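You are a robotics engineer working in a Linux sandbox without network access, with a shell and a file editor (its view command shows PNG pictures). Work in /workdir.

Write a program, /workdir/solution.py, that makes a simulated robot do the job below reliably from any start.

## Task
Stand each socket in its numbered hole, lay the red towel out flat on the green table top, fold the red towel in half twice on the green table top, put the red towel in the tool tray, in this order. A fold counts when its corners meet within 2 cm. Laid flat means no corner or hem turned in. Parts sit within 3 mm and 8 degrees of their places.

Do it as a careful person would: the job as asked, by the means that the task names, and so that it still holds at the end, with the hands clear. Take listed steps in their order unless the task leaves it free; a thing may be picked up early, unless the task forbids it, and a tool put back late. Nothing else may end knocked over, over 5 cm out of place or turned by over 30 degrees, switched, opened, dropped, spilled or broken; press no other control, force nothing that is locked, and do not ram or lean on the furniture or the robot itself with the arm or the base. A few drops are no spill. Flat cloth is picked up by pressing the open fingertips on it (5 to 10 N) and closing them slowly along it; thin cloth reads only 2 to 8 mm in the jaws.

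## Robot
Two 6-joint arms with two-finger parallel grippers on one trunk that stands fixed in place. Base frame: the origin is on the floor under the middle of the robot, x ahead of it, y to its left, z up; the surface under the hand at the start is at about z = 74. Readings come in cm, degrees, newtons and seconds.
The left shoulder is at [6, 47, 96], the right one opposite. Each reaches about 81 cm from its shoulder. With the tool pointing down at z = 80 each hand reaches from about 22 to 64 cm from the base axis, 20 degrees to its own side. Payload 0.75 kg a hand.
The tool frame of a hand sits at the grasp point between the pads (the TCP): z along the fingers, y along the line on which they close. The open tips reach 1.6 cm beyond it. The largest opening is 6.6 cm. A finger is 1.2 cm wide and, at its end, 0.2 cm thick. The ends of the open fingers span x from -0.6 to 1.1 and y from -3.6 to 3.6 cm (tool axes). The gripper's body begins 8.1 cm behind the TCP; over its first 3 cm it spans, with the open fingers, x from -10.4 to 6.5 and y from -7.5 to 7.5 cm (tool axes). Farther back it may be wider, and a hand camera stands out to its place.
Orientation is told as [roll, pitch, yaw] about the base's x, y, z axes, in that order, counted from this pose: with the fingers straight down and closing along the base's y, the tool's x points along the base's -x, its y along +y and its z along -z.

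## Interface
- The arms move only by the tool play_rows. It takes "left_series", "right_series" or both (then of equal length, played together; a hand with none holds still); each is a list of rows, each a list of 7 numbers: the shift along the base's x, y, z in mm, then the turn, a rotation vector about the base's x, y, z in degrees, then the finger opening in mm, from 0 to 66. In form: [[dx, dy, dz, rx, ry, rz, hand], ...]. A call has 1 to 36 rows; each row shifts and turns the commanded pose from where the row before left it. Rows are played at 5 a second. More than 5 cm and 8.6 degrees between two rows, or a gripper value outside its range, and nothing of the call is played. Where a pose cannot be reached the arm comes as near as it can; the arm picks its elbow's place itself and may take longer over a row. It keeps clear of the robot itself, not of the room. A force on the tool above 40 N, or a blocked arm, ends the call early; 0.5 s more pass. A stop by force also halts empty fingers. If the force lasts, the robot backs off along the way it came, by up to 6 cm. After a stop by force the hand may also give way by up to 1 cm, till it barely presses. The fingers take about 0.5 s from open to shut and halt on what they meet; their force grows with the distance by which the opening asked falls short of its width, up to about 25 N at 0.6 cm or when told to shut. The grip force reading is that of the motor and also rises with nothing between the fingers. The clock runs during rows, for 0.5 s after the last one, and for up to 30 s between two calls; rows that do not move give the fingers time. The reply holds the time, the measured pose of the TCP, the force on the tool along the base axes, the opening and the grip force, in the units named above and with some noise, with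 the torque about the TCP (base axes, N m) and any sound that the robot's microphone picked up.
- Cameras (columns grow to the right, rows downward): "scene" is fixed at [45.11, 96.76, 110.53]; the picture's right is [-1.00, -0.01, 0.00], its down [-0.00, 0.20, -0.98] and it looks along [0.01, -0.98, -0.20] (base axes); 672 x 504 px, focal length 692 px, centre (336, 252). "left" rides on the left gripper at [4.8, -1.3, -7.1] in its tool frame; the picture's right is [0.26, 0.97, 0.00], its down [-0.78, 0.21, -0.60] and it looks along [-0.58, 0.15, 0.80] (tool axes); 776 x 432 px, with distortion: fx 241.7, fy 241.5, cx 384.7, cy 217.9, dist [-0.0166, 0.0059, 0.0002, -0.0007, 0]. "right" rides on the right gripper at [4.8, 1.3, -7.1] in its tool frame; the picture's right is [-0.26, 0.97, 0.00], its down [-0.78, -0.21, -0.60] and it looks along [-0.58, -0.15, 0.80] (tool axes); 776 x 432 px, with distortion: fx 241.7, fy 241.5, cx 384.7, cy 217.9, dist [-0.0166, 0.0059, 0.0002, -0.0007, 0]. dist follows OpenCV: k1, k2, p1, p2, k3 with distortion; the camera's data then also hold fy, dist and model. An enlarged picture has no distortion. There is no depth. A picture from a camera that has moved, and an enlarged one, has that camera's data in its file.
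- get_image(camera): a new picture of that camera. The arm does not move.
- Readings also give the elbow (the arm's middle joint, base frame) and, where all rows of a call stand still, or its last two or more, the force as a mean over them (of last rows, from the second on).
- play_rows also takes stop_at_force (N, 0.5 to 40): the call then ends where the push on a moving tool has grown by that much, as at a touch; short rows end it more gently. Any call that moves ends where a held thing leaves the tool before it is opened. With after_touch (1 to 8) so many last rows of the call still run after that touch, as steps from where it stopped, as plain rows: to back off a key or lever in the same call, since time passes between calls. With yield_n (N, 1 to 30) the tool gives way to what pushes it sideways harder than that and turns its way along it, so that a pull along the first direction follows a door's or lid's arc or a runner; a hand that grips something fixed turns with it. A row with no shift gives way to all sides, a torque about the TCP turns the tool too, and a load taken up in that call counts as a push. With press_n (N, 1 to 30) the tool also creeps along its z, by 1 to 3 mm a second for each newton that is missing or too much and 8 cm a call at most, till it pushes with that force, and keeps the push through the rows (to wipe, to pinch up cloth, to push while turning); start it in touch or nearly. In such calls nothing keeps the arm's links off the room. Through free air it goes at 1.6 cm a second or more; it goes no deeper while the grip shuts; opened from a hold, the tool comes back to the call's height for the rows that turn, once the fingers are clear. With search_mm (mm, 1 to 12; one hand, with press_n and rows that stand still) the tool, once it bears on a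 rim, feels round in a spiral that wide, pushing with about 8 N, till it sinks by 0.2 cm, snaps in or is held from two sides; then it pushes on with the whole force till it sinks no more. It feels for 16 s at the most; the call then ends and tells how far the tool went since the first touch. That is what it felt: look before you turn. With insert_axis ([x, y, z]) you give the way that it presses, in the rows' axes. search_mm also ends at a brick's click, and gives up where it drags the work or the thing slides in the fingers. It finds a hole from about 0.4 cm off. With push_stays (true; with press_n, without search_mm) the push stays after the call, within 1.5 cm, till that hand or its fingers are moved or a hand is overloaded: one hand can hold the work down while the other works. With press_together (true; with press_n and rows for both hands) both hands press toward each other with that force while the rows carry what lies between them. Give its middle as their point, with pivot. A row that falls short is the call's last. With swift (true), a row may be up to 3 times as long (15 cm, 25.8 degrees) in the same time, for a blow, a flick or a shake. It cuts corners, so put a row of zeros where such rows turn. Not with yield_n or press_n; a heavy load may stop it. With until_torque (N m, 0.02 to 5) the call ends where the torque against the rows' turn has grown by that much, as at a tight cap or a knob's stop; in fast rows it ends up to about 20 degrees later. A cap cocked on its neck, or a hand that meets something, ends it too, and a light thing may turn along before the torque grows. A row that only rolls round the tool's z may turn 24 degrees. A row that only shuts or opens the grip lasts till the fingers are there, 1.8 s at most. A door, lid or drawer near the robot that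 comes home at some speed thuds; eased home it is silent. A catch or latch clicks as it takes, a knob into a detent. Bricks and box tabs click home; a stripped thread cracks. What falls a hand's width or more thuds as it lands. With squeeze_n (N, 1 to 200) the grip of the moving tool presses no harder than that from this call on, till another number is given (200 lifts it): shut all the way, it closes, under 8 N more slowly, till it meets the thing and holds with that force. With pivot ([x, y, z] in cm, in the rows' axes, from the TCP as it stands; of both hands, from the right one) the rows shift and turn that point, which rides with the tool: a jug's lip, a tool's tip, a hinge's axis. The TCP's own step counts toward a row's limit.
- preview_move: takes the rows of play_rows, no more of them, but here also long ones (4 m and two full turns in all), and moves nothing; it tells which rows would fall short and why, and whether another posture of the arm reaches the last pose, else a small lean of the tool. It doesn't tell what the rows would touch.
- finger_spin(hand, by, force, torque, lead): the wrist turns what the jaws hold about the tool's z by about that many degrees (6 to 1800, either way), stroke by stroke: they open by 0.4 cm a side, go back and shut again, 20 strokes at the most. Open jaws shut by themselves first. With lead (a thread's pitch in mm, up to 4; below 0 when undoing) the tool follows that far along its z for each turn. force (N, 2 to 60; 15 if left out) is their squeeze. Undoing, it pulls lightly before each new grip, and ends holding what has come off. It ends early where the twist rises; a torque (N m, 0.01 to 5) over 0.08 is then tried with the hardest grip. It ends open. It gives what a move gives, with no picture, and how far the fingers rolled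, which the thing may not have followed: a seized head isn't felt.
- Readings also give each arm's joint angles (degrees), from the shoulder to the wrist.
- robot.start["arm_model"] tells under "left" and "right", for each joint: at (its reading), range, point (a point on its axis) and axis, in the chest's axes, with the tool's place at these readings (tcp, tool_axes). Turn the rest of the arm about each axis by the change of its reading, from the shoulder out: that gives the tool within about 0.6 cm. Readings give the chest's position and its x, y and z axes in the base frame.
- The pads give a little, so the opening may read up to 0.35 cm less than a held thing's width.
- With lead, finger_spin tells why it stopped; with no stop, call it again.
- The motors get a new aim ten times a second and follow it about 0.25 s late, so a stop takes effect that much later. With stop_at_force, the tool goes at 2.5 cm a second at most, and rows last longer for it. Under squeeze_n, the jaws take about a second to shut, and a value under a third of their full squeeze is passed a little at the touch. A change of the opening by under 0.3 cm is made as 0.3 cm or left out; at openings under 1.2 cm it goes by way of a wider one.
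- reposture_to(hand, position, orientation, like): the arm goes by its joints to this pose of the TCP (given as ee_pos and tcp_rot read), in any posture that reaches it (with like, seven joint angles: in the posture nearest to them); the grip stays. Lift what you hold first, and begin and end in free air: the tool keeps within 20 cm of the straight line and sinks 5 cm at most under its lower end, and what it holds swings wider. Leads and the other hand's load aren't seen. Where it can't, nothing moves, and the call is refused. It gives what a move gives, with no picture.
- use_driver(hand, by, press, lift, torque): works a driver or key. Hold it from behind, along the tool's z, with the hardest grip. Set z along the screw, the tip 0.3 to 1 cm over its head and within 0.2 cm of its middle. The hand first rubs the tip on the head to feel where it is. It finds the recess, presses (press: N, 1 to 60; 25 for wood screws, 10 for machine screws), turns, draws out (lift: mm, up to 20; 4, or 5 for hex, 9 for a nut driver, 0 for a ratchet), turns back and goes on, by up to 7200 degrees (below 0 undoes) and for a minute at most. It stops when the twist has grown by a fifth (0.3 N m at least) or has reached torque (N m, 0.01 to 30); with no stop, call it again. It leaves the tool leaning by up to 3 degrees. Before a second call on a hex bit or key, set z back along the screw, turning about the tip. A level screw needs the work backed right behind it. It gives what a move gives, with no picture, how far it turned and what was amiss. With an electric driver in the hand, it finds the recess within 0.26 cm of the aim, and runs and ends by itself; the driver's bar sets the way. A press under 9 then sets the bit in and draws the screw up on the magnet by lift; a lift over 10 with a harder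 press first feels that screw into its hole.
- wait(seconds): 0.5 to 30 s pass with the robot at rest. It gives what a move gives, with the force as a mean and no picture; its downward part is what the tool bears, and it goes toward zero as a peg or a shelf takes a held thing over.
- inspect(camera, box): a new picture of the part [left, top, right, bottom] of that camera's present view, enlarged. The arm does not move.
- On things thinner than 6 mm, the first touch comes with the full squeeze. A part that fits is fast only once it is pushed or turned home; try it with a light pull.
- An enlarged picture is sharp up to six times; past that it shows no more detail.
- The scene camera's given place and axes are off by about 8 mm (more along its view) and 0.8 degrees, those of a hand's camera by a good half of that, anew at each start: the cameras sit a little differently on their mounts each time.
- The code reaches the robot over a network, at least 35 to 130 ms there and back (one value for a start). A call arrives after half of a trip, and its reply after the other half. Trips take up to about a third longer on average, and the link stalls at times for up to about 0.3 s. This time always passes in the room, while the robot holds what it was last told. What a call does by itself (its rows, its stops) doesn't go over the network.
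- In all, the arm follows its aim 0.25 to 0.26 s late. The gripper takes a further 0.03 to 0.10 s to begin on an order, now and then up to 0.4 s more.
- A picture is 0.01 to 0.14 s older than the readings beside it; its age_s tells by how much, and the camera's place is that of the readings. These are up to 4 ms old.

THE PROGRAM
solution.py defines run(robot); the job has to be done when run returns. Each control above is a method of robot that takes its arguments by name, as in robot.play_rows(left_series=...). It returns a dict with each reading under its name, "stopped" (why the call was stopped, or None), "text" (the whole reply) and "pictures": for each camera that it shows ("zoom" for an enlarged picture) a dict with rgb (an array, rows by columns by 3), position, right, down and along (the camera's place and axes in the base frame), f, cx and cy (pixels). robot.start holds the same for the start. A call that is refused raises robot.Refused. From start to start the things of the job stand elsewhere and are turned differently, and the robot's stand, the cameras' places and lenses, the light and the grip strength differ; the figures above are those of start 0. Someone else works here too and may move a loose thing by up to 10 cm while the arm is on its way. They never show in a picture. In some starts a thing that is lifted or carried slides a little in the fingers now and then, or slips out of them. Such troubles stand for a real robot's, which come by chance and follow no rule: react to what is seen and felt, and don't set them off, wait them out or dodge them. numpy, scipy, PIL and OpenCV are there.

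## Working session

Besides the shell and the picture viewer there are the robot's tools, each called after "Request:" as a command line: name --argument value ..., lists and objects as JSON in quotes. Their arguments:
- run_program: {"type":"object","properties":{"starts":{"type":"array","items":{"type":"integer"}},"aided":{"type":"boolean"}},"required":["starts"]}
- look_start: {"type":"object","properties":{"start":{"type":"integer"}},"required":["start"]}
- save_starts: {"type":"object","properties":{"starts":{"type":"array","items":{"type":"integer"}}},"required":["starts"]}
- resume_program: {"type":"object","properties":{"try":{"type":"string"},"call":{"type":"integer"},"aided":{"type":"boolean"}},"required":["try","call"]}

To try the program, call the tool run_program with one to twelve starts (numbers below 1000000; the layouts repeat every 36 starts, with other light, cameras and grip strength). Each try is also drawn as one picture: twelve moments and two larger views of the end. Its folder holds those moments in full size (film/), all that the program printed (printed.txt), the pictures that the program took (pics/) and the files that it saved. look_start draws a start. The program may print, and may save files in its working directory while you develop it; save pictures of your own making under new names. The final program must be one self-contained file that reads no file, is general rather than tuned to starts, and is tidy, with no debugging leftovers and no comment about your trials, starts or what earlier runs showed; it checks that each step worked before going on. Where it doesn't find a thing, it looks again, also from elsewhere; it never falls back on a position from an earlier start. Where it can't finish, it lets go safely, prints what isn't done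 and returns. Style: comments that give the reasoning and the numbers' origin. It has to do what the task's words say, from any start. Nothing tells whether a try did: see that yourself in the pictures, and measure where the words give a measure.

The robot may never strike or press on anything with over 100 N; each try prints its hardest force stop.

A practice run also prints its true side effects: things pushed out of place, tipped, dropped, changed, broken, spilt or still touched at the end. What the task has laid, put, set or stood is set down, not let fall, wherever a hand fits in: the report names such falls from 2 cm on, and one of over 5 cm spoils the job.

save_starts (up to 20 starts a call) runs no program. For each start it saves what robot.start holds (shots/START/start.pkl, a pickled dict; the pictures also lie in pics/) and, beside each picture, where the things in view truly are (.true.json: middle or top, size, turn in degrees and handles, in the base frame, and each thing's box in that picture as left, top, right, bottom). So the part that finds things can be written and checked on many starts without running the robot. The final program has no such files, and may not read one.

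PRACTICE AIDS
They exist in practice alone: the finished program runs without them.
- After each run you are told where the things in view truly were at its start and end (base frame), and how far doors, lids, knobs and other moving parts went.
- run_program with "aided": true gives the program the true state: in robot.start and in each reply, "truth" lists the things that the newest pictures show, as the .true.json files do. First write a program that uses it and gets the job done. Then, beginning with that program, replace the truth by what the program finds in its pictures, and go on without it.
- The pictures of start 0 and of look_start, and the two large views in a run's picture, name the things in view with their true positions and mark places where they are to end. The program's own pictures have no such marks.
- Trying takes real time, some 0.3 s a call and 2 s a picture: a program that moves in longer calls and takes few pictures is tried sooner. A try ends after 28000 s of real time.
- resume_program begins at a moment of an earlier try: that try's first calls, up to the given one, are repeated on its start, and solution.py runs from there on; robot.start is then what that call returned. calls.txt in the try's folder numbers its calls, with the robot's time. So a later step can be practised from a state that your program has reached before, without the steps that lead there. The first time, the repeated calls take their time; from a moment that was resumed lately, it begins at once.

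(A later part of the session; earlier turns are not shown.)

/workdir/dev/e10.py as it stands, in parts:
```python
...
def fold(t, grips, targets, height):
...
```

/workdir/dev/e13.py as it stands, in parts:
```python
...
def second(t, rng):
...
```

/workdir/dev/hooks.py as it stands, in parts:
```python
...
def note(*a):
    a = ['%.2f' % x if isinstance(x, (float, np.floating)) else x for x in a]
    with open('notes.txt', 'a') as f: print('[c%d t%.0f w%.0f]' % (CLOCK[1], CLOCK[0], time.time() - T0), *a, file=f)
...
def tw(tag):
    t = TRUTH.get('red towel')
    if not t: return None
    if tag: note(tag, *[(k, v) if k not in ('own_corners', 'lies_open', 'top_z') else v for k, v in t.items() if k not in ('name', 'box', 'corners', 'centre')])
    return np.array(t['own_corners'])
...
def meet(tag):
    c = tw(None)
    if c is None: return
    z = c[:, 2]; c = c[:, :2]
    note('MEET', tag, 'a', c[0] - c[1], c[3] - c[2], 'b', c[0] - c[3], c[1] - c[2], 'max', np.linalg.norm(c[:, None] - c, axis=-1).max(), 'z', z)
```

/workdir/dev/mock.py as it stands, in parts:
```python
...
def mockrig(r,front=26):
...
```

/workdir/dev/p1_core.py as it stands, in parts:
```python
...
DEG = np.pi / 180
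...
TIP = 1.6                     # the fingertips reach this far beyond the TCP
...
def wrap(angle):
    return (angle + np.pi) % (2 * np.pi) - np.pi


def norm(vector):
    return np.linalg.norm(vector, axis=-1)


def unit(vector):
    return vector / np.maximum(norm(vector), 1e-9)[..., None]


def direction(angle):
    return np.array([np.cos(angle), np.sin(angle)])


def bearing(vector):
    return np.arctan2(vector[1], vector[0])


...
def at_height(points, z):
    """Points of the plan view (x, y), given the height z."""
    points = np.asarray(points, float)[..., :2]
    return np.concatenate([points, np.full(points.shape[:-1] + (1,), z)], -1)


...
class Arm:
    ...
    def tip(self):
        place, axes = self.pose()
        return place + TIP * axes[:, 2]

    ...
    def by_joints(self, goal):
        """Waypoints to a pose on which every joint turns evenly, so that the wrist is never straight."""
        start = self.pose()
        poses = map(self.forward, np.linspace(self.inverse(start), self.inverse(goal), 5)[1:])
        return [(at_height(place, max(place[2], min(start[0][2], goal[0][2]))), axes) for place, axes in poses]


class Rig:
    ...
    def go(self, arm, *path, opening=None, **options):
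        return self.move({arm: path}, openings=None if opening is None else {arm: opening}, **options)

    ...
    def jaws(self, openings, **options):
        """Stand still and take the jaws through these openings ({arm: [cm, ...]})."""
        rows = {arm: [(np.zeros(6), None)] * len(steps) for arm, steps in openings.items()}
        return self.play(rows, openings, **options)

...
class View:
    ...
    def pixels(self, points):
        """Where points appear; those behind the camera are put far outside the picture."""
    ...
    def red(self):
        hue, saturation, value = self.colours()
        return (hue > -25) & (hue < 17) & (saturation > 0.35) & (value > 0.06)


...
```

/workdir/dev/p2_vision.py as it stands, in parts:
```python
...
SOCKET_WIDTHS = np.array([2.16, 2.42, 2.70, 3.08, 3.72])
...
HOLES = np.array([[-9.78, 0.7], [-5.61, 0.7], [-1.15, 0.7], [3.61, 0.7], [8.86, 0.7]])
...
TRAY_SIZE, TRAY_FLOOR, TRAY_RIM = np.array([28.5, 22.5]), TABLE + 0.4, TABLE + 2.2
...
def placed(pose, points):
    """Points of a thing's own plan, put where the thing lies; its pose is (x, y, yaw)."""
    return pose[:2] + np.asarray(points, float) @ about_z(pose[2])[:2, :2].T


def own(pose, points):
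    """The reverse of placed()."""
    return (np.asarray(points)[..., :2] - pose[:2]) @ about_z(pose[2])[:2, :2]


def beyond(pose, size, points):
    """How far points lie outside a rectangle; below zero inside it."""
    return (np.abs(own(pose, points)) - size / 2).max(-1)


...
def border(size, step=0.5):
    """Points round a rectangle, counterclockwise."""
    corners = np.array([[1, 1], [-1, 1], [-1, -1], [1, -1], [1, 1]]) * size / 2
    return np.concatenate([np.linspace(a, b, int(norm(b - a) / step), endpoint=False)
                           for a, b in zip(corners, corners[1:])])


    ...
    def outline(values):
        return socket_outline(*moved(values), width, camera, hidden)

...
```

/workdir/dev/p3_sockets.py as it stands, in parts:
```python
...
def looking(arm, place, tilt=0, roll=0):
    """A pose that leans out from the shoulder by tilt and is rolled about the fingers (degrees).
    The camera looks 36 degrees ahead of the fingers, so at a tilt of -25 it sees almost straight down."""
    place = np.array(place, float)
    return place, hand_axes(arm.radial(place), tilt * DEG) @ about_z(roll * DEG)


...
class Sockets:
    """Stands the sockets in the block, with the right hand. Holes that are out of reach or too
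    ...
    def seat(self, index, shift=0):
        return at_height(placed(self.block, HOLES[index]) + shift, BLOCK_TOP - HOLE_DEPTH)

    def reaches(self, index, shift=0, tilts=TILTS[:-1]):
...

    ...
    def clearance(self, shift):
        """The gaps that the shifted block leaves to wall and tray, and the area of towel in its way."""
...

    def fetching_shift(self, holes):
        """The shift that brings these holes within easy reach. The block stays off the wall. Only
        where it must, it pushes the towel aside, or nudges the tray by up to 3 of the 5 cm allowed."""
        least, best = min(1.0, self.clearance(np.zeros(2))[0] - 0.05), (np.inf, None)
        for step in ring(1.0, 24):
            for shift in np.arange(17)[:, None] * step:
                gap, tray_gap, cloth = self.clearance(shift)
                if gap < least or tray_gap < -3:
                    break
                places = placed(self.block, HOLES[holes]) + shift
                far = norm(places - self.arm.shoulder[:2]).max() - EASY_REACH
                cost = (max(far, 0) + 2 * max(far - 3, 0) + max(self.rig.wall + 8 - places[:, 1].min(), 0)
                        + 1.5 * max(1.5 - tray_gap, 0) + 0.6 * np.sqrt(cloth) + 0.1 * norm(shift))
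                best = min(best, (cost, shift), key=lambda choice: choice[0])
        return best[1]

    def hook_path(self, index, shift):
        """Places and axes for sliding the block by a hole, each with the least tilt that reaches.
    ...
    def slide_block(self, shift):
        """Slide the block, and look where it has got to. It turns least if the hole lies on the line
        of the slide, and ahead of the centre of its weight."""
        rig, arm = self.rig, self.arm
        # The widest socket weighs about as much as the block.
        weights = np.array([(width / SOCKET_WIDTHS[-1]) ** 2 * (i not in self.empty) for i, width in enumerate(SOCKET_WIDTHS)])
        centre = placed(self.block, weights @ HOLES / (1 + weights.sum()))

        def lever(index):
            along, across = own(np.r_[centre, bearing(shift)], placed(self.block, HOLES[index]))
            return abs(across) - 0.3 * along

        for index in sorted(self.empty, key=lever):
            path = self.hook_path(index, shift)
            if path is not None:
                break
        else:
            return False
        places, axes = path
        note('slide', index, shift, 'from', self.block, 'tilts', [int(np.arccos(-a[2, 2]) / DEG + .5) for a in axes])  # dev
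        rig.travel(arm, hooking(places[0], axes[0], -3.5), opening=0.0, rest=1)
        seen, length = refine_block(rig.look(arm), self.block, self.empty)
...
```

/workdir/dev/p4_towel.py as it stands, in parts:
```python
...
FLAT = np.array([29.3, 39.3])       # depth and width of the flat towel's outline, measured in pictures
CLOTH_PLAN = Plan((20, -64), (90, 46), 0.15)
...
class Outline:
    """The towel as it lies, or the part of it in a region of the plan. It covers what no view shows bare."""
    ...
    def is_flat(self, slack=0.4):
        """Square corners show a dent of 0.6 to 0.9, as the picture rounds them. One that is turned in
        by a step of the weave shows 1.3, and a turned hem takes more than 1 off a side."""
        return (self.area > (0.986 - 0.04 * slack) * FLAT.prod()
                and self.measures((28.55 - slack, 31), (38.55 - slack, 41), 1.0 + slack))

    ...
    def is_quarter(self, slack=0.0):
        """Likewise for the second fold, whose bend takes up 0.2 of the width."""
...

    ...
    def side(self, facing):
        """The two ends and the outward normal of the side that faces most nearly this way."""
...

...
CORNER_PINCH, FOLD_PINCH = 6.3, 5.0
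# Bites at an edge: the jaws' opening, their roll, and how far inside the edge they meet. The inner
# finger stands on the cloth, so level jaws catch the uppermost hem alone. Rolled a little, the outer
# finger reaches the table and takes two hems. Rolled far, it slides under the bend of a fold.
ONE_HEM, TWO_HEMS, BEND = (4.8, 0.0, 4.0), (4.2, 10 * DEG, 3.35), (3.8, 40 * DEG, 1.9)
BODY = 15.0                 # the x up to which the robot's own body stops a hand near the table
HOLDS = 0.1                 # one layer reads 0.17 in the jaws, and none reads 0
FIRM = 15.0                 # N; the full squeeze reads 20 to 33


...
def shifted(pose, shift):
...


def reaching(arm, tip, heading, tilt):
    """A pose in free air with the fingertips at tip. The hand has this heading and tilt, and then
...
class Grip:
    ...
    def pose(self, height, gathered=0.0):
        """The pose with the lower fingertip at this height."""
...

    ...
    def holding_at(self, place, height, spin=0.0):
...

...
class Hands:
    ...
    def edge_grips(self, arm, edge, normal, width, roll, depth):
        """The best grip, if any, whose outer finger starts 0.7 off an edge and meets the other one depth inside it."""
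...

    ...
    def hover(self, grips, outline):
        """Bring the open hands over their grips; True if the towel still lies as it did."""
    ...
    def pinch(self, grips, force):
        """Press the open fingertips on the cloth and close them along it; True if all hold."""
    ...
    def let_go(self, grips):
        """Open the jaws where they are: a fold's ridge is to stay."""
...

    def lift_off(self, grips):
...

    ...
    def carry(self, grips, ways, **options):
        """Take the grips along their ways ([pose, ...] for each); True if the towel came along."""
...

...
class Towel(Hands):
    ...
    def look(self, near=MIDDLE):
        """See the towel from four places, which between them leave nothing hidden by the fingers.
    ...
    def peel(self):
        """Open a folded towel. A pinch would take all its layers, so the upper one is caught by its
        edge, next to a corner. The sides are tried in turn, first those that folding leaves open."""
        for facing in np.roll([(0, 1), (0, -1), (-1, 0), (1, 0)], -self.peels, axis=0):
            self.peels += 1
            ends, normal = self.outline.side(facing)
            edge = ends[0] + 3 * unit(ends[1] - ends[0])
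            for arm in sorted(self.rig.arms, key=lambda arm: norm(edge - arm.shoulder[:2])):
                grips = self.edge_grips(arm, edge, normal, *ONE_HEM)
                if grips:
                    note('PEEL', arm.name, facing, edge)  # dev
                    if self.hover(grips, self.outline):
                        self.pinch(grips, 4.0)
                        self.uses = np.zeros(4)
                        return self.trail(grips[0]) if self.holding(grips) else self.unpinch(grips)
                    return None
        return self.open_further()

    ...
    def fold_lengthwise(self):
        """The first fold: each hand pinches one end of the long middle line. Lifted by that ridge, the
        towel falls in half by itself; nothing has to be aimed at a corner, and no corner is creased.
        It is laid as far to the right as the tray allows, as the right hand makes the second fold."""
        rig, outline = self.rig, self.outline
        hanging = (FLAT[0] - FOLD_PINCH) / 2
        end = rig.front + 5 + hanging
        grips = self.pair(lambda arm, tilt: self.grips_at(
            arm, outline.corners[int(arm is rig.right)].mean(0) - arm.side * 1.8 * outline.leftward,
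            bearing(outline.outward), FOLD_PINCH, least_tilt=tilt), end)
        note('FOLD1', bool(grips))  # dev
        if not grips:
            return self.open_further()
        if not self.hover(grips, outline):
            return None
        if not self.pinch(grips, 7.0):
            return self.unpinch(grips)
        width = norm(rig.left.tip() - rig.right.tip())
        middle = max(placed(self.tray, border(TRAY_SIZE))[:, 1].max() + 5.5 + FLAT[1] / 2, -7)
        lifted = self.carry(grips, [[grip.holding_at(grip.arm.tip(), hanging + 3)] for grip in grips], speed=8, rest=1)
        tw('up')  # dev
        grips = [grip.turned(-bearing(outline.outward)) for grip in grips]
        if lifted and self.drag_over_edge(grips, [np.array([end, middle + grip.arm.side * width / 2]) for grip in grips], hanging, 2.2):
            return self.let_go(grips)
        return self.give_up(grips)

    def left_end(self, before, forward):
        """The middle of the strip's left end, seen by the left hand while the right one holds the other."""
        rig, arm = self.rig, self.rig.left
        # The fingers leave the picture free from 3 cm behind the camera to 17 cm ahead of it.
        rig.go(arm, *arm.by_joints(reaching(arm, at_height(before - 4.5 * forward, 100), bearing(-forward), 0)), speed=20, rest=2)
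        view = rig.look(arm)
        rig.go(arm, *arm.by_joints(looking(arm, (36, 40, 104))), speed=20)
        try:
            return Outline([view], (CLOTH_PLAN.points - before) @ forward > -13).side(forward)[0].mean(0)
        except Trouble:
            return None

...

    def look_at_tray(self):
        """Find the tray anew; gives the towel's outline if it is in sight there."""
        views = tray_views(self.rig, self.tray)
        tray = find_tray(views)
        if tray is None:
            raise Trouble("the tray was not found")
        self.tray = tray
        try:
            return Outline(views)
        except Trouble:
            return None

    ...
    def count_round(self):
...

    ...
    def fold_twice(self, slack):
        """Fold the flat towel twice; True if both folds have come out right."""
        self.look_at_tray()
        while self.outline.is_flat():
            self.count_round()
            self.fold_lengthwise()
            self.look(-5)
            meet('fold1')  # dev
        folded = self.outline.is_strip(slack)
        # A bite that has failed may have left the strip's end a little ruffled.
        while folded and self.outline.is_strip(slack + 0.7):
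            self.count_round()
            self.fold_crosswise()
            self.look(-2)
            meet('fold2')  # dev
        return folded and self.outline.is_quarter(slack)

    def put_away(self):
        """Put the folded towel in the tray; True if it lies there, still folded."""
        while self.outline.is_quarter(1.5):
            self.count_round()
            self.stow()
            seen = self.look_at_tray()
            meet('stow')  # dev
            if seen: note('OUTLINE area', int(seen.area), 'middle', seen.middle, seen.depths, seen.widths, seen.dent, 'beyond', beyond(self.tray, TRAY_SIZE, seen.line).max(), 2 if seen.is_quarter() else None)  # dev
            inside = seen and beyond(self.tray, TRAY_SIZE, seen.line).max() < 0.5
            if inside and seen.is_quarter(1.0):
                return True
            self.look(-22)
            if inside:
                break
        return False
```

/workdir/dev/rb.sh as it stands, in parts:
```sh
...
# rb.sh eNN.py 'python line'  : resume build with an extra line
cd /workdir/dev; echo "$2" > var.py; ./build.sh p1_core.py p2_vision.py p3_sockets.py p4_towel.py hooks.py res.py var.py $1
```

```bash
cd /workdir/dev && cp p4_towel.py p4_towel_036.py && cp p3_sockets.py p3_sockets_036.py && python3 - <<'E'
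s=open('p4_towel.py').read()
def rep(a,b,n=1):
    global s
    assert s.count(a)==n,(a,s.count(a)); s=s.replace(a,b)
rep('''# Bites at an edge: the jaws' opening, their roll, and how far inside the edge they meet. The inner
# finger stands on the cloth, so level jaws catch the uppermost hem alone. Rolled a little, the outer
# finger reaches the table and takes two hems. Rolled far, it slides under the bend of a fold.
ONE_HEM, TWO_HEMS, BEND = (4.8, 0.0, 4.0), (4.2, 10 * DEG, 3.35), (3.8, 40 * DEG, 1.9)
''','''# Bites at an edge: the jaws' opening, their roll, and how far inside the edge they meet. The inner
# finger stands on the cloth, so level jaws catch the uppermost hem alone. Rolled by a little more
# than four layers are thick, the outer finger reaches the table and turns all hems up.
ONE_HEM, ALL_HEMS = (4.8, 0.0, 4.0), (4.2, 10 * DEG, 3.35)
STRIP = 7.0                 # y of the once folded towel's middle: the left hand then reaches both its ends
''')
rep('''HOLDS = 0.1                 # one layer reads 0.17 in the jaws, and none reads 0
''','''HOLDS = 0.1                 # one layer reads 0.17 in the jaws, and none reads 0
THICK = 0.29                # two layers read up to 0.26, and three or four from 0.32
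''')
a=s.index('        It is laid as far to the right as the tray allows'); b=s.index('\n',a)
s=s[:a].rstrip()+'"""'+s[b:]
rep('''        middle = max(placed(self.tray, border(TRAY_SIZE))[:, 1].max() + 5.5 + FLAT[1] / 2, -7)
''','')
rep('[np.array([end, middle + grip.arm.side * width / 2])','[np.array([end, STRIP + grip.arm.side * width / 2])')
a=s.index('    def left_end(self'); b=s.index('    def look_at_tray')
s=s[:a]+'''    def right_end(self, before, forward):
        """The middle of the strip's right end, seen by the right hand while the left one holds the other."""
        rig, arm = self.rig, self.rig.right
        # The fingers leave the picture free from 3 cm behind the camera to 17 cm ahead of it.
        rig.go(arm, *arm.by_joints(reaching(arm, at_height(before - 4.5 * forward, 100), bearing(-forward), 0)), speed=20, rest=2)
        view = rig.look(arm)
        rig.go(arm, *arm.by_joints(looking(arm, (36, -40, 104))), speed=20)
        try:
            return Outline([view], (CLOTH_PLAN.points - before) @ forward > -13).side(forward)[0].mean(0)
        except Trouble:
            return None

    def hem_stays(self, arm, outward):
        """Whether a hand that has lifted an edge has left a hem behind. Cloth in the jaws narrows to
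        a point at the fingertips; a layer that has stayed shows as a red band beside the outer finger."""
        view, (place, axes) = self.rig.look(arm), arm.pose()
        beside = place + axes @ [1.0, 0, TIP] + np.outer(np.linspace(0.5, 1.1, 5), at_height(outward, 0))
        columns, rows = view.pixels(beside).round().astype(int).T
        note('BAND', view.red()[rows, columns].mean(), arm.opening); tw('lifted')  # dev
        return view.red()[rows, columns].mean() > 0.5

    def lay_back(self, grip, place, outward):
        """Put a bitten edge back, and sweep its hem out flat with the inner finger."""
        arm = grip.arm
        note('LAY BACK')  # dev
        self.carry([grip], [[grip.holding_at(place, 1.6)]], speed=8)
        self.rig.jaws({arm: [2.0, 4.0]})
        self.rig.go(arm, *[shifted(arm.pose(), at_height(3 * outward, height)) for height in (0, 4)], speed=6)
        self.lift_off([grip])

    def fold_crosswise(self):
        """The second fold: the left hand takes both layers by the middle of the strip's left end
        and leads them over to the right end, on an arc flat enough to leave the lower half at rest."""
        arm = self.rig.left
        (near, normal), (far, forward) = [(ends.mean(0), normal) for ends, normal in map(self.outline.side, ((0, 1), (0, -1)))]
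        grips = self.edge_grips(arm, near, normal, *ALL_HEMS)
        note('FOLD2', bool(grips), near, far)  # dev
        if not grips:
            return self.peel()
        grip, = grips
        if not self.hover(grips, self.outline):
            return None
        if not self.pinch(grips, 4.0):
            return self.let_go(grips)
        # The cloth slides under the inner finger by chance amounts. Drawn taut, the strip tells by
        # its other end how much of its length is in the jaws.
        drawn = self.carry(grips, [[grip.holding_at(arm.tip(), 2.0), grip.holding_at(near + 0.7 * normal, 2.0)]], speed=6)
        start, seen = arm.tip()[:2], self.right_end(far, forward)
        bite = np.inf if seen is None else norm(far - near) - norm(seen - start)
        note('BITE', bite, 'tip', arm.tip(), 'seen', seen, 'was', far); tw('dragged')  # dev
        # More than one step of the weave in the jaws is a ridge, whose outer side would stay turned in.
        if (not drawn or not -1 < bite < 2.3 or not self.carry(grips, [[grip.holding_at(start - 3 * normal, 9)]], speed=8, rest=1)
                or self.hem_stays(arm, normal)):
            return self.lay_back(grip, start, normal)
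        # The hand goes 1.2 past the end. That draws the lower half along a little, and the bend comes
        # out tight, with the hems level: a slack bend leaves the upper half short.
        end = seen + (1.2 - bite) * unit(seen - start) - [0.2, 0]
        radius = norm(end - start) / 2
        arc = [grip.holding_at(start + share * (end - start), height) for share, height in (
            (0.25, 0.65 * radius), (0.5, 0.85 * radius), (0.75, 0.55 * radius), (0.9, 5.5), (0.97, 3.2))]
        if self.carry(grips, [arc], speed=8):
            self.carry(grips, [[grip.holding_at(end, 1.6)]], speed=4, rest=1)
        note('ARC', arm.tip(), end, np.arccos(-arm.pose()[1][2, 2]) / DEG); tw('down')  # dev
        return self.let_go(grips)

    # ------------------------------------------------------------ into the tray

    def stow(self, strict):
        """Take the folded towel by its four hems, which face the tray, and draw it in over the rim.
        The jaws keep the hems together; drawn by its bend, the towel would unroll by a step of the weave.
        Unless strict, the lowest layer may be left out: the first fold makes it follow the next one."""
        rig, arm = self.rig, self.rig.right
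        toward = max(direction(self.tray[2] + np.arange(4) * np.pi / 2).T, key=lambda way: -way[1])
        ends, normal = self.outline.side(toward)
        edge = ends.mean(0)
        grips = self.edge_grips(arm, edge, normal, *ALL_HEMS)
        note('STOW', bool(grips), self.tray, edge)  # dev
        if not grips:
            return self.peel()
        grip, = grips
        if not self.hover(grips, self.outline):
            return None
        if not self.pinch(grips, 4.0):
            return self.let_go(grips)
        lifted = self.carry(grips, [[grip.holding_at(arm.tip(), 2.5), grip.holding_at(edge - 3 * normal, 6.5)]], speed=7, rest=1)
        if not lifted or self.hem_stays(arm, normal) and (strict or arm.opening < THICK):
            return self.lay_back(grip, edge - 1.2 * normal, normal)
        grip.tilt, start, spin = 0, arm.tip()[:2], wrap(bearing(toward) - bearing(normal))
        # The towel's middle trails 8.3 behind the fingertips, and the hand is 7.5 wide to each side.
        end = np.maximum(self.tray[:2] + 8.3 * toward, [0, rig.wall + 8.5])
        run = (end - start) @ toward
        # It comes in line with the tray in the first half of the way, and trails straight in the second.
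        way = [grip.holding_at(end - short * run * toward + aside * (start - end + run * toward), height, (1 - aside) * spin)
               for short, aside, height in ((0.9, 0.7, 5), (0.62, 0.05, 5.5), (0.3, 0, 5.5), (0.05, 0, 4.2), (0, 0, 2.2))]
        self.carry(grips, [way], speed=7, rest=1)
        note('STOWED', arm.tip(), arm.opening); rig.look(arm); tw('down')  # dev
        return self.let_go(grips)

'''+s[b:]
rep('''            self.look(-5)
''','''            self.look(STRIP)
''')
rep('''            self.fold_crosswise()
            self.look(-2)
''','''            self.fold_crosswise()
            self.look()
''')
a=s.index('    def put_away')
s=s[:a]+'''    def put_away(self):
        """Put the folded towel in the tray; True if it lies there, still folded."""
        for attempt in itertools.count():
            self.count_round()
            self.stow(strict=attempt < 2)
            seen = self.look_at_tray()
            meet('stow')  # dev
            if seen: note('OUTLINE area', int(seen.area), 'middle', seen.middle, seen.depths, seen.widths, seen.dent, 'beyond', beyond(self.tray, TRAY_SIZE, seen.line).max(), 2 if seen.is_quarter() else None)  # dev
            inside = seen and beyond(self.tray, TRAY_SIZE, seen.line).max() < 0.5
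            # Seen from aside, a towel that lies raised on the tray's floor looks up to 1 larger.
            if inside and seen.is_quarter(1.0):
                return True
            self.look(-22 if inside else -8)
            if inside or not self.outline.is_quarter(0.5):
                return False
'''
rep('np.roll([(0, 1), (0, -1), (-1, 0), (1, 0)]','np.roll([(0, -1), (0, 1), (-1, 0), (1, 0)]')
rep('1.0 + slack))','0.92 + slack))')
open('p4_towel.py','w').write(s)

s=open('p3_sockets.py').read()
rep('''    def fetching_shift(self, holes):
        """The shift that brings these holes within easy reach. The block stays off the wall. Only
        where it must, it pushes the towel aside, or nudges the tray by up to 3 of the 5 cm allowed."""
''','''    def hooks(self, empty, shift):
        """The empty holes to slide the block by, the best first, each with the turn that it would give.
        The block turns least if the hole lies on the line of the slide, and ahead of the centre of its
        weight. For each cm it turns by the lever over 50, its radius of gyration squared."""
        # The widest socket weighs about as much as the block.
        weights = np.array([(width / SOCKET_WIDTHS[-1]) ** 2 * (i not in empty) for i, width in enumerate(SOCKET_WIDTHS)])
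        centre = placed(self.block, weights @ HOLES / (1 + weights.sum()))
        along, across = own(np.r_[centre, bearing(shift)], placed(self.block, HOLES)).T
        return [(i, -across[i] * norm(shift) / 50) for i in sorted(empty, key=lambda i: abs(across[i]) - 0.3 * along[i])]

    def fetching_shift(self, holes):
        """The shift that brings these holes within easy reach. The block stays off the wall, and the
        way there and back is to turn it by no more than half the 30 degrees allowed. Only where it
        must, it pushes the towel aside, or nudges the tray by up to 3 of the 5 cm allowed."""
        left = [i for i in self.empty if i not in holes] or holes[-1:]
''')
rep('''                cost = (max(far, 0) + 2 * max(far - 3, 0) + max(self.rig.wall + 8 - places[:, 1].min(), 0)
                        + 1.5 * max(1.5 - tray_gap, 0) + 0.6 * np.sqrt(cloth) + 0.1 * norm(shift))
''','''                twist = abs(self.hooks(self.empty, shift)[0][1] + self.hooks(left, -shift)[0][1]) / DEG
                cost = (max(far, 0) + 2 * max(far - 3, 0) + max(self.rig.wall + 8 - places[:, 1].min(), 0)
                        + 1.5 * max(1.5 - tray_gap, 0) + 0.6 * np.sqrt(cloth) + 0.1 * norm(shift) + 0.2 * max(twist - 15, 0))
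''')
a=s.index('        """Slide the block, and look where it has got to.'); b=s.index('            path = self.hook_path(index, shift)')
s=s[:a]+'''        """Slide the block, and look where it has got to; False if no hole will do for that."""
        rig, arm = self.rig, self.arm
        for index, _ in self.hooks(self.empty, shift):
'''+s[b:]
open('p3_sockets.py','w').write(s)
E
grep -n "def fold_lengthwise" -A4 p4_towel.py; cat x7.py; cat > x9.py <<'E'
from mock import *
import p3_sockets, p2_vision, time, p3_sockets_036 as old
np.set_printoptions(precision=1,suppress=True,linewidth=200)
p3_sockets.note=p2_vision.note=old.note=lambda *a:None
for p in sorted(glob.glob('/workdir/runs/02[018]_*')+glob.glob('/workdir/runs/036_*'),key=lambda p:int(p.split('start')[1])%36):
    if not any('] slide ' in l for l in open(p+'/notes.txt')): continue
    r=Run(os.path.basename(p)); rig=mockrig(r)
    rig.wall,rig.front=[float(x) for x in [l for l in open(p+'/notes.txt') if '] wall' in l][0].split()[-2:]]
    cs=[k for k in sorted(r.V) if r.V[k].arm.name=='right'][:6]
    s=p3_sockets.Sockets(rig,[r.V[k] for k in cs])
    if s.block is None: print(p,'no block'); continue
    s.home=s.block[:2]
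    order = sorted(s.empty, key=lambda i: -norm(s.seat(i)[:2] - s.arm.shoulder[:2]))
    awk=[i for i in order if not s.reaches(i)][:4]
    if not awk: continue
    left=[i for i in s.empty if i not in awk]; out=[]
    for sh in (old.Sockets.fetching_shift(s,awk), s.fetching_shift(awk)):
        out+=['|',sh,int(s.hooks(s.empty,sh)[0][1]/DEG),int(s.hooks(left,-sh)[0][1]/DEG),np.array(s.clearance(sh)),''.join('ny'[int(s.reaches(i,sh))] for i in awk)]
    print(p[-12:],int(p.split('start')[1])%36,int(s.block[2]/DEG),awk,*out)
E
python3 x9.py
```

```text
634:    def fold_lengthwise(self):
635-        """The first fold: each hand pinches one end of the long middle line. Lifted by that ridge, the
636-        towel falls in half by itself; nothing has to be aimed at a corner, and no corner is creased."""
637-        rig, outline = self.rig, self.outline
638-        hanging = (FLAT[0] - FOLD_PINCH) / 2
from mock import *
import time, p3_sockets
wire(p4_towel); p4_towel.meet=lambda t:None
for name in sys.argv[1:]:
    r=Run(name); rig=mockrig(r,31 if name.endswith('start36') else 26)
    for a in rig.arms: a.squeeze=25
    t=Towel(rig,np.array([40,-47,1.57]),np.array([70,-45,1.0,76.6]))
    def home(): rig.move({arm: arm.by_joints(reaching_look(arm, (38, arm.side * 15, 105), arm.side * -30)) for arm in rig.arms})
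    home(); t.look=home; t.stretch=lambda g: 21.0
    Outline.has_moved=lambda s,v: False
    def le(before,forward):
        arm=rig.left; p=reaching(arm, at_height(before - 4.5 * forward, 100), bearing(-forward), 0); rig.go(arm,*arm.by_joints(p)); print(p[1][:,2], arm.camera(arm.read)[0], before)
        rig.go(arm, *arm.by_joints(looking(arm, (36, 40, 104)))); return before-3*forward
    t.left_end=le; t.lower_hem_stays=lambda o,k=[0]: k.__setitem__(0,k[0]+1) or k[0]==1
    for c,v in outlines(r):
        hooks.TRUTH.update(r.truth[c]); t0=time.time(); t.outline=o=Outline(v); print('--',name,c,int(o.area),o.depths,o.widths,'%.1f'%o.dent,o.is_flat(0),o.is_strip(),o.is_quarter(),o.is_doubled()); rig.n=0
        if o.is_flat(): t.fold_lengthwise()
        elif o.is_strip(): t.fold_crosswise(); home(); t.fold_crosswise(); home(); t.peel()
        elif o.is_quarter(2):
            for t.tray in (np.array([40,-47,1.57]),np.array([43,-46,0.]),np.array([47.4,-46.9,3.1])):
                print(t.stow(),rig.right.tip()); home()
            t.peel()
            break
        home()
/021_start72 0 76 [4, 3] | [-8.  0.] -8 47 [7.3 2.7 0. ] yy | [-5.7 -5.7] 0 23 [1.7 5.3 0. ] yy
028_start108 0 76 [4, 3] | [-8.  0.] -8 47 [7.3 2.6 0. ] yy | [-5.7 -5.7] 0 23 [1.6 5.2 0. ] yy
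028_start111 3 157 [0] | [-8.  0.] 6 0 [14.2  1.6  0. ] y | [-8.  0.] 6 0 [14.2  1.6  0. ] y
028_start114 6 239 [0, 1] | [-9.  0.] 6 20 [8.2 7.6 0. ] yy | [-8.7 -5. ] 0 15 [3.2 7.9 0. ] yy
028_start115 7 351 [4] | [-6.4  6.4] -1 2 [15.6  1.6  0. ] y | [-6.4  6.4] -1 2 [15.6  1.6  0. ] y
/021_start47 11 139 [0, 1] | [-10.6   2.8] 11 -6 [14.5  4.2  0. ] yy | [-10.6   2.8] 11 -6 [14.5  4.2  0. ] yy
028_start119 11 139 [0, 1] | [-11.   0.] 23 -13 [11.5  4.   0. ] yy | [-11.   0.] 23 -13 [11.5  4.   0. ] yy
036_start121 13 9 [4, 3] | [-12.1  -7. ] 16 -34 [11.5  1.5  0. ] yy | [-12.   0.] -12 8 [18.5  2.   0. ] yy
/021_start50 14 28 [4, 3] | [-10.   0.] 0 26 [13.8  1.9  0. ] yy | [-9.7 -2.6] -18 11 [11.2  2.1  3. ] yy
036_start122 14 28 [4, 3] | [-10.   0.] 0 26 [13.8  2.2  0. ] yy | [-9.7 -2.6] -18 11 [11.2  2.4  2. ] yy
/021_start52 16 182 [0, 1] | [-11.6   3.1] -4 13 [13.8  1.8  0. ] yy | [-11.6   3.1] -4 13 [13.8  1.8  0. ] yy
036_start124 16 182 [0, 1] | [-12.   0.] -14 6 [10.7  1.4  0. ] yy | [-12.   0.] -14 6 [10.7  1.4  0. ] yy
036_start125 17 27 [4, 3, 2] | [-13.   0.] 1 58 [12.4  1.   0. ] yyy | [-12.6  -3.4] -21 25 [9.  1.4 3. ] yyy
/021_start54 18 145 [0, 1] | [-9.9 -9.9] -20 -31 [8.4 1.4 0. ] yy | [-10.   0.] 16 -9 [18.3  2.5 37. ] yy
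036_start126 18 145 [0, 1] | [-9.9 -9.9] -20 -31 [8.7 1.5 0. ] yy | [-11.   0.] 18 -10 [18.6  1.6 40. ] yy
/021_start55 19 34 [4] | [-6.  0.] 0 1 [11.1  3.1  0. ] y | [-6.  0.] 0 1 [11.1  3.1  0. ] y
036_start127 19 34 [4] | [-6.1 -3.5] -1 -2 [7.6 3.  0. ] y | [-6.1 -3.5] -1 -2 [7.6 3.  0. ] y
/021_start57 21 303 [4] | [-7.  0.] 10 -7 [6.6 3.8 0. ] y | [-7.  0.] 10 -7 [6.6 3.8 0. ] y
036_start129 21 303 [4] | [-7.  0.] 10 -7 [6.5 3.8 0. ] y | [-7.  0.] 10 -7 [6.5 3.8 0. ] y
036_start131 23 278 [4] | [1.  3.9] 0 0 [4.5 4.1 0. ] y | [1.  3.9] 0 0 [4.5 4.1 0. ] y
```

```bash
cd /workdir/dev && wc -l p1_core.py p2_vision.py p3_sockets.py p4_towel.py p5_main.py hooks.py e22.py x7.py && cat x7.py && cat build.sh && cat e22.py
```

```text
   558 p1_core.py
   348 p2_vision.py
   602 p3_sockets.py
   822 p4_towel.py
    50 p5_main.py
    53 hooks.py
     7 e22.py
    24 x7.py
  2464 total
from mock import *
import time, p3_sockets
wire(p4_towel); p4_towel.meet=lambda t:None
for name in sys.argv[1:]:
    r=Run(name); rig=mockrig(r,31 if name.endswith('start36') else 26)
    for a in rig.arms: a.squeeze=25
    t=Towel(rig,np.array([40,-47,1.57]),np.array([70,-45,1.0,76.6]))
    def home(): rig.move({arm: arm.by_joints(reaching_look(arm, (38, arm.side * 15, 105), arm.side * -30)) for arm in rig.arms})
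    home(); t.look=home; t.stretch=lambda g: 21.0
    Outline.has_moved=lambda s,v: False
    def le(before,forward):
        arm=rig.left; p=reaching(arm, at_height(before - 4.5 * forward, 100), bearing(-forward), 0); rig.go(arm,*arm.by_joints(p)); print(p[1][:,2], arm.camera(arm.read)[0], before)
        rig.go(arm, *arm.by_joints(looking(arm, (36, 40, 104)))); return before-3*forward
    t.left_end=le; t.lower_hem_stays=lambda o,k=[0]: k.__setitem__(0,k[0]+1) or k[0]==1
    for c,v in outlines(r):
        hooks.TRUTH.update(r.truth[c]); t0=time.time(); t.outline=o=Outline(v); print('--',name,c,int(o.area),o.depths,o.widths,'%.1f'%o.dent,o.is_flat(0),o.is_strip(),o.is_quarter(),o.is_doubled()); rig.n=0
        if o.is_flat(): t.fold_lengthwise()
        elif o.is_strip(): t.fold_crosswise(); home(); t.fold_crosswise(); home(); t.peel()
        elif o.is_quarter(2):
            for t.tray in (np.array([40,-47,1.57]),np.array([43,-46,0.]),np.array([47.4,-46.9,3.1])):
                print(t.stow(),rig.right.tip()); home()
            t.peel()
            break
        home()
#!/bin/bash
# usage: build.sh parts...   (concatenates into ../solution.py, dropping lines marked "# dev")
cd /workdir/dev
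keep=0; for f in "$@"; do [ "$f" = hooks.py ] && keep=1; done
python3 - $keep "$@" <<'P'
import sys,re
keep=sys.argv[1]=='1'; out=[]
for f in sys.argv[2:]:
    for l in open(f):
        if re.search(r'# dev\s*$',l) and (not keep or l.startswith('from ')): continue
        out.append(l)
s=''.join(out); s=re.sub(r'\n{4,}','\n\n\n',s)
open('/workdir/solution.py','w').write(s); compile(s,'solution.py','exec'); print(len(s.splitlines()),'lines')
P

LIMIT = 620
whole = run
def job(robot):
    keep('start', robot.start)
    whole(robot)
run = harness(job)
```

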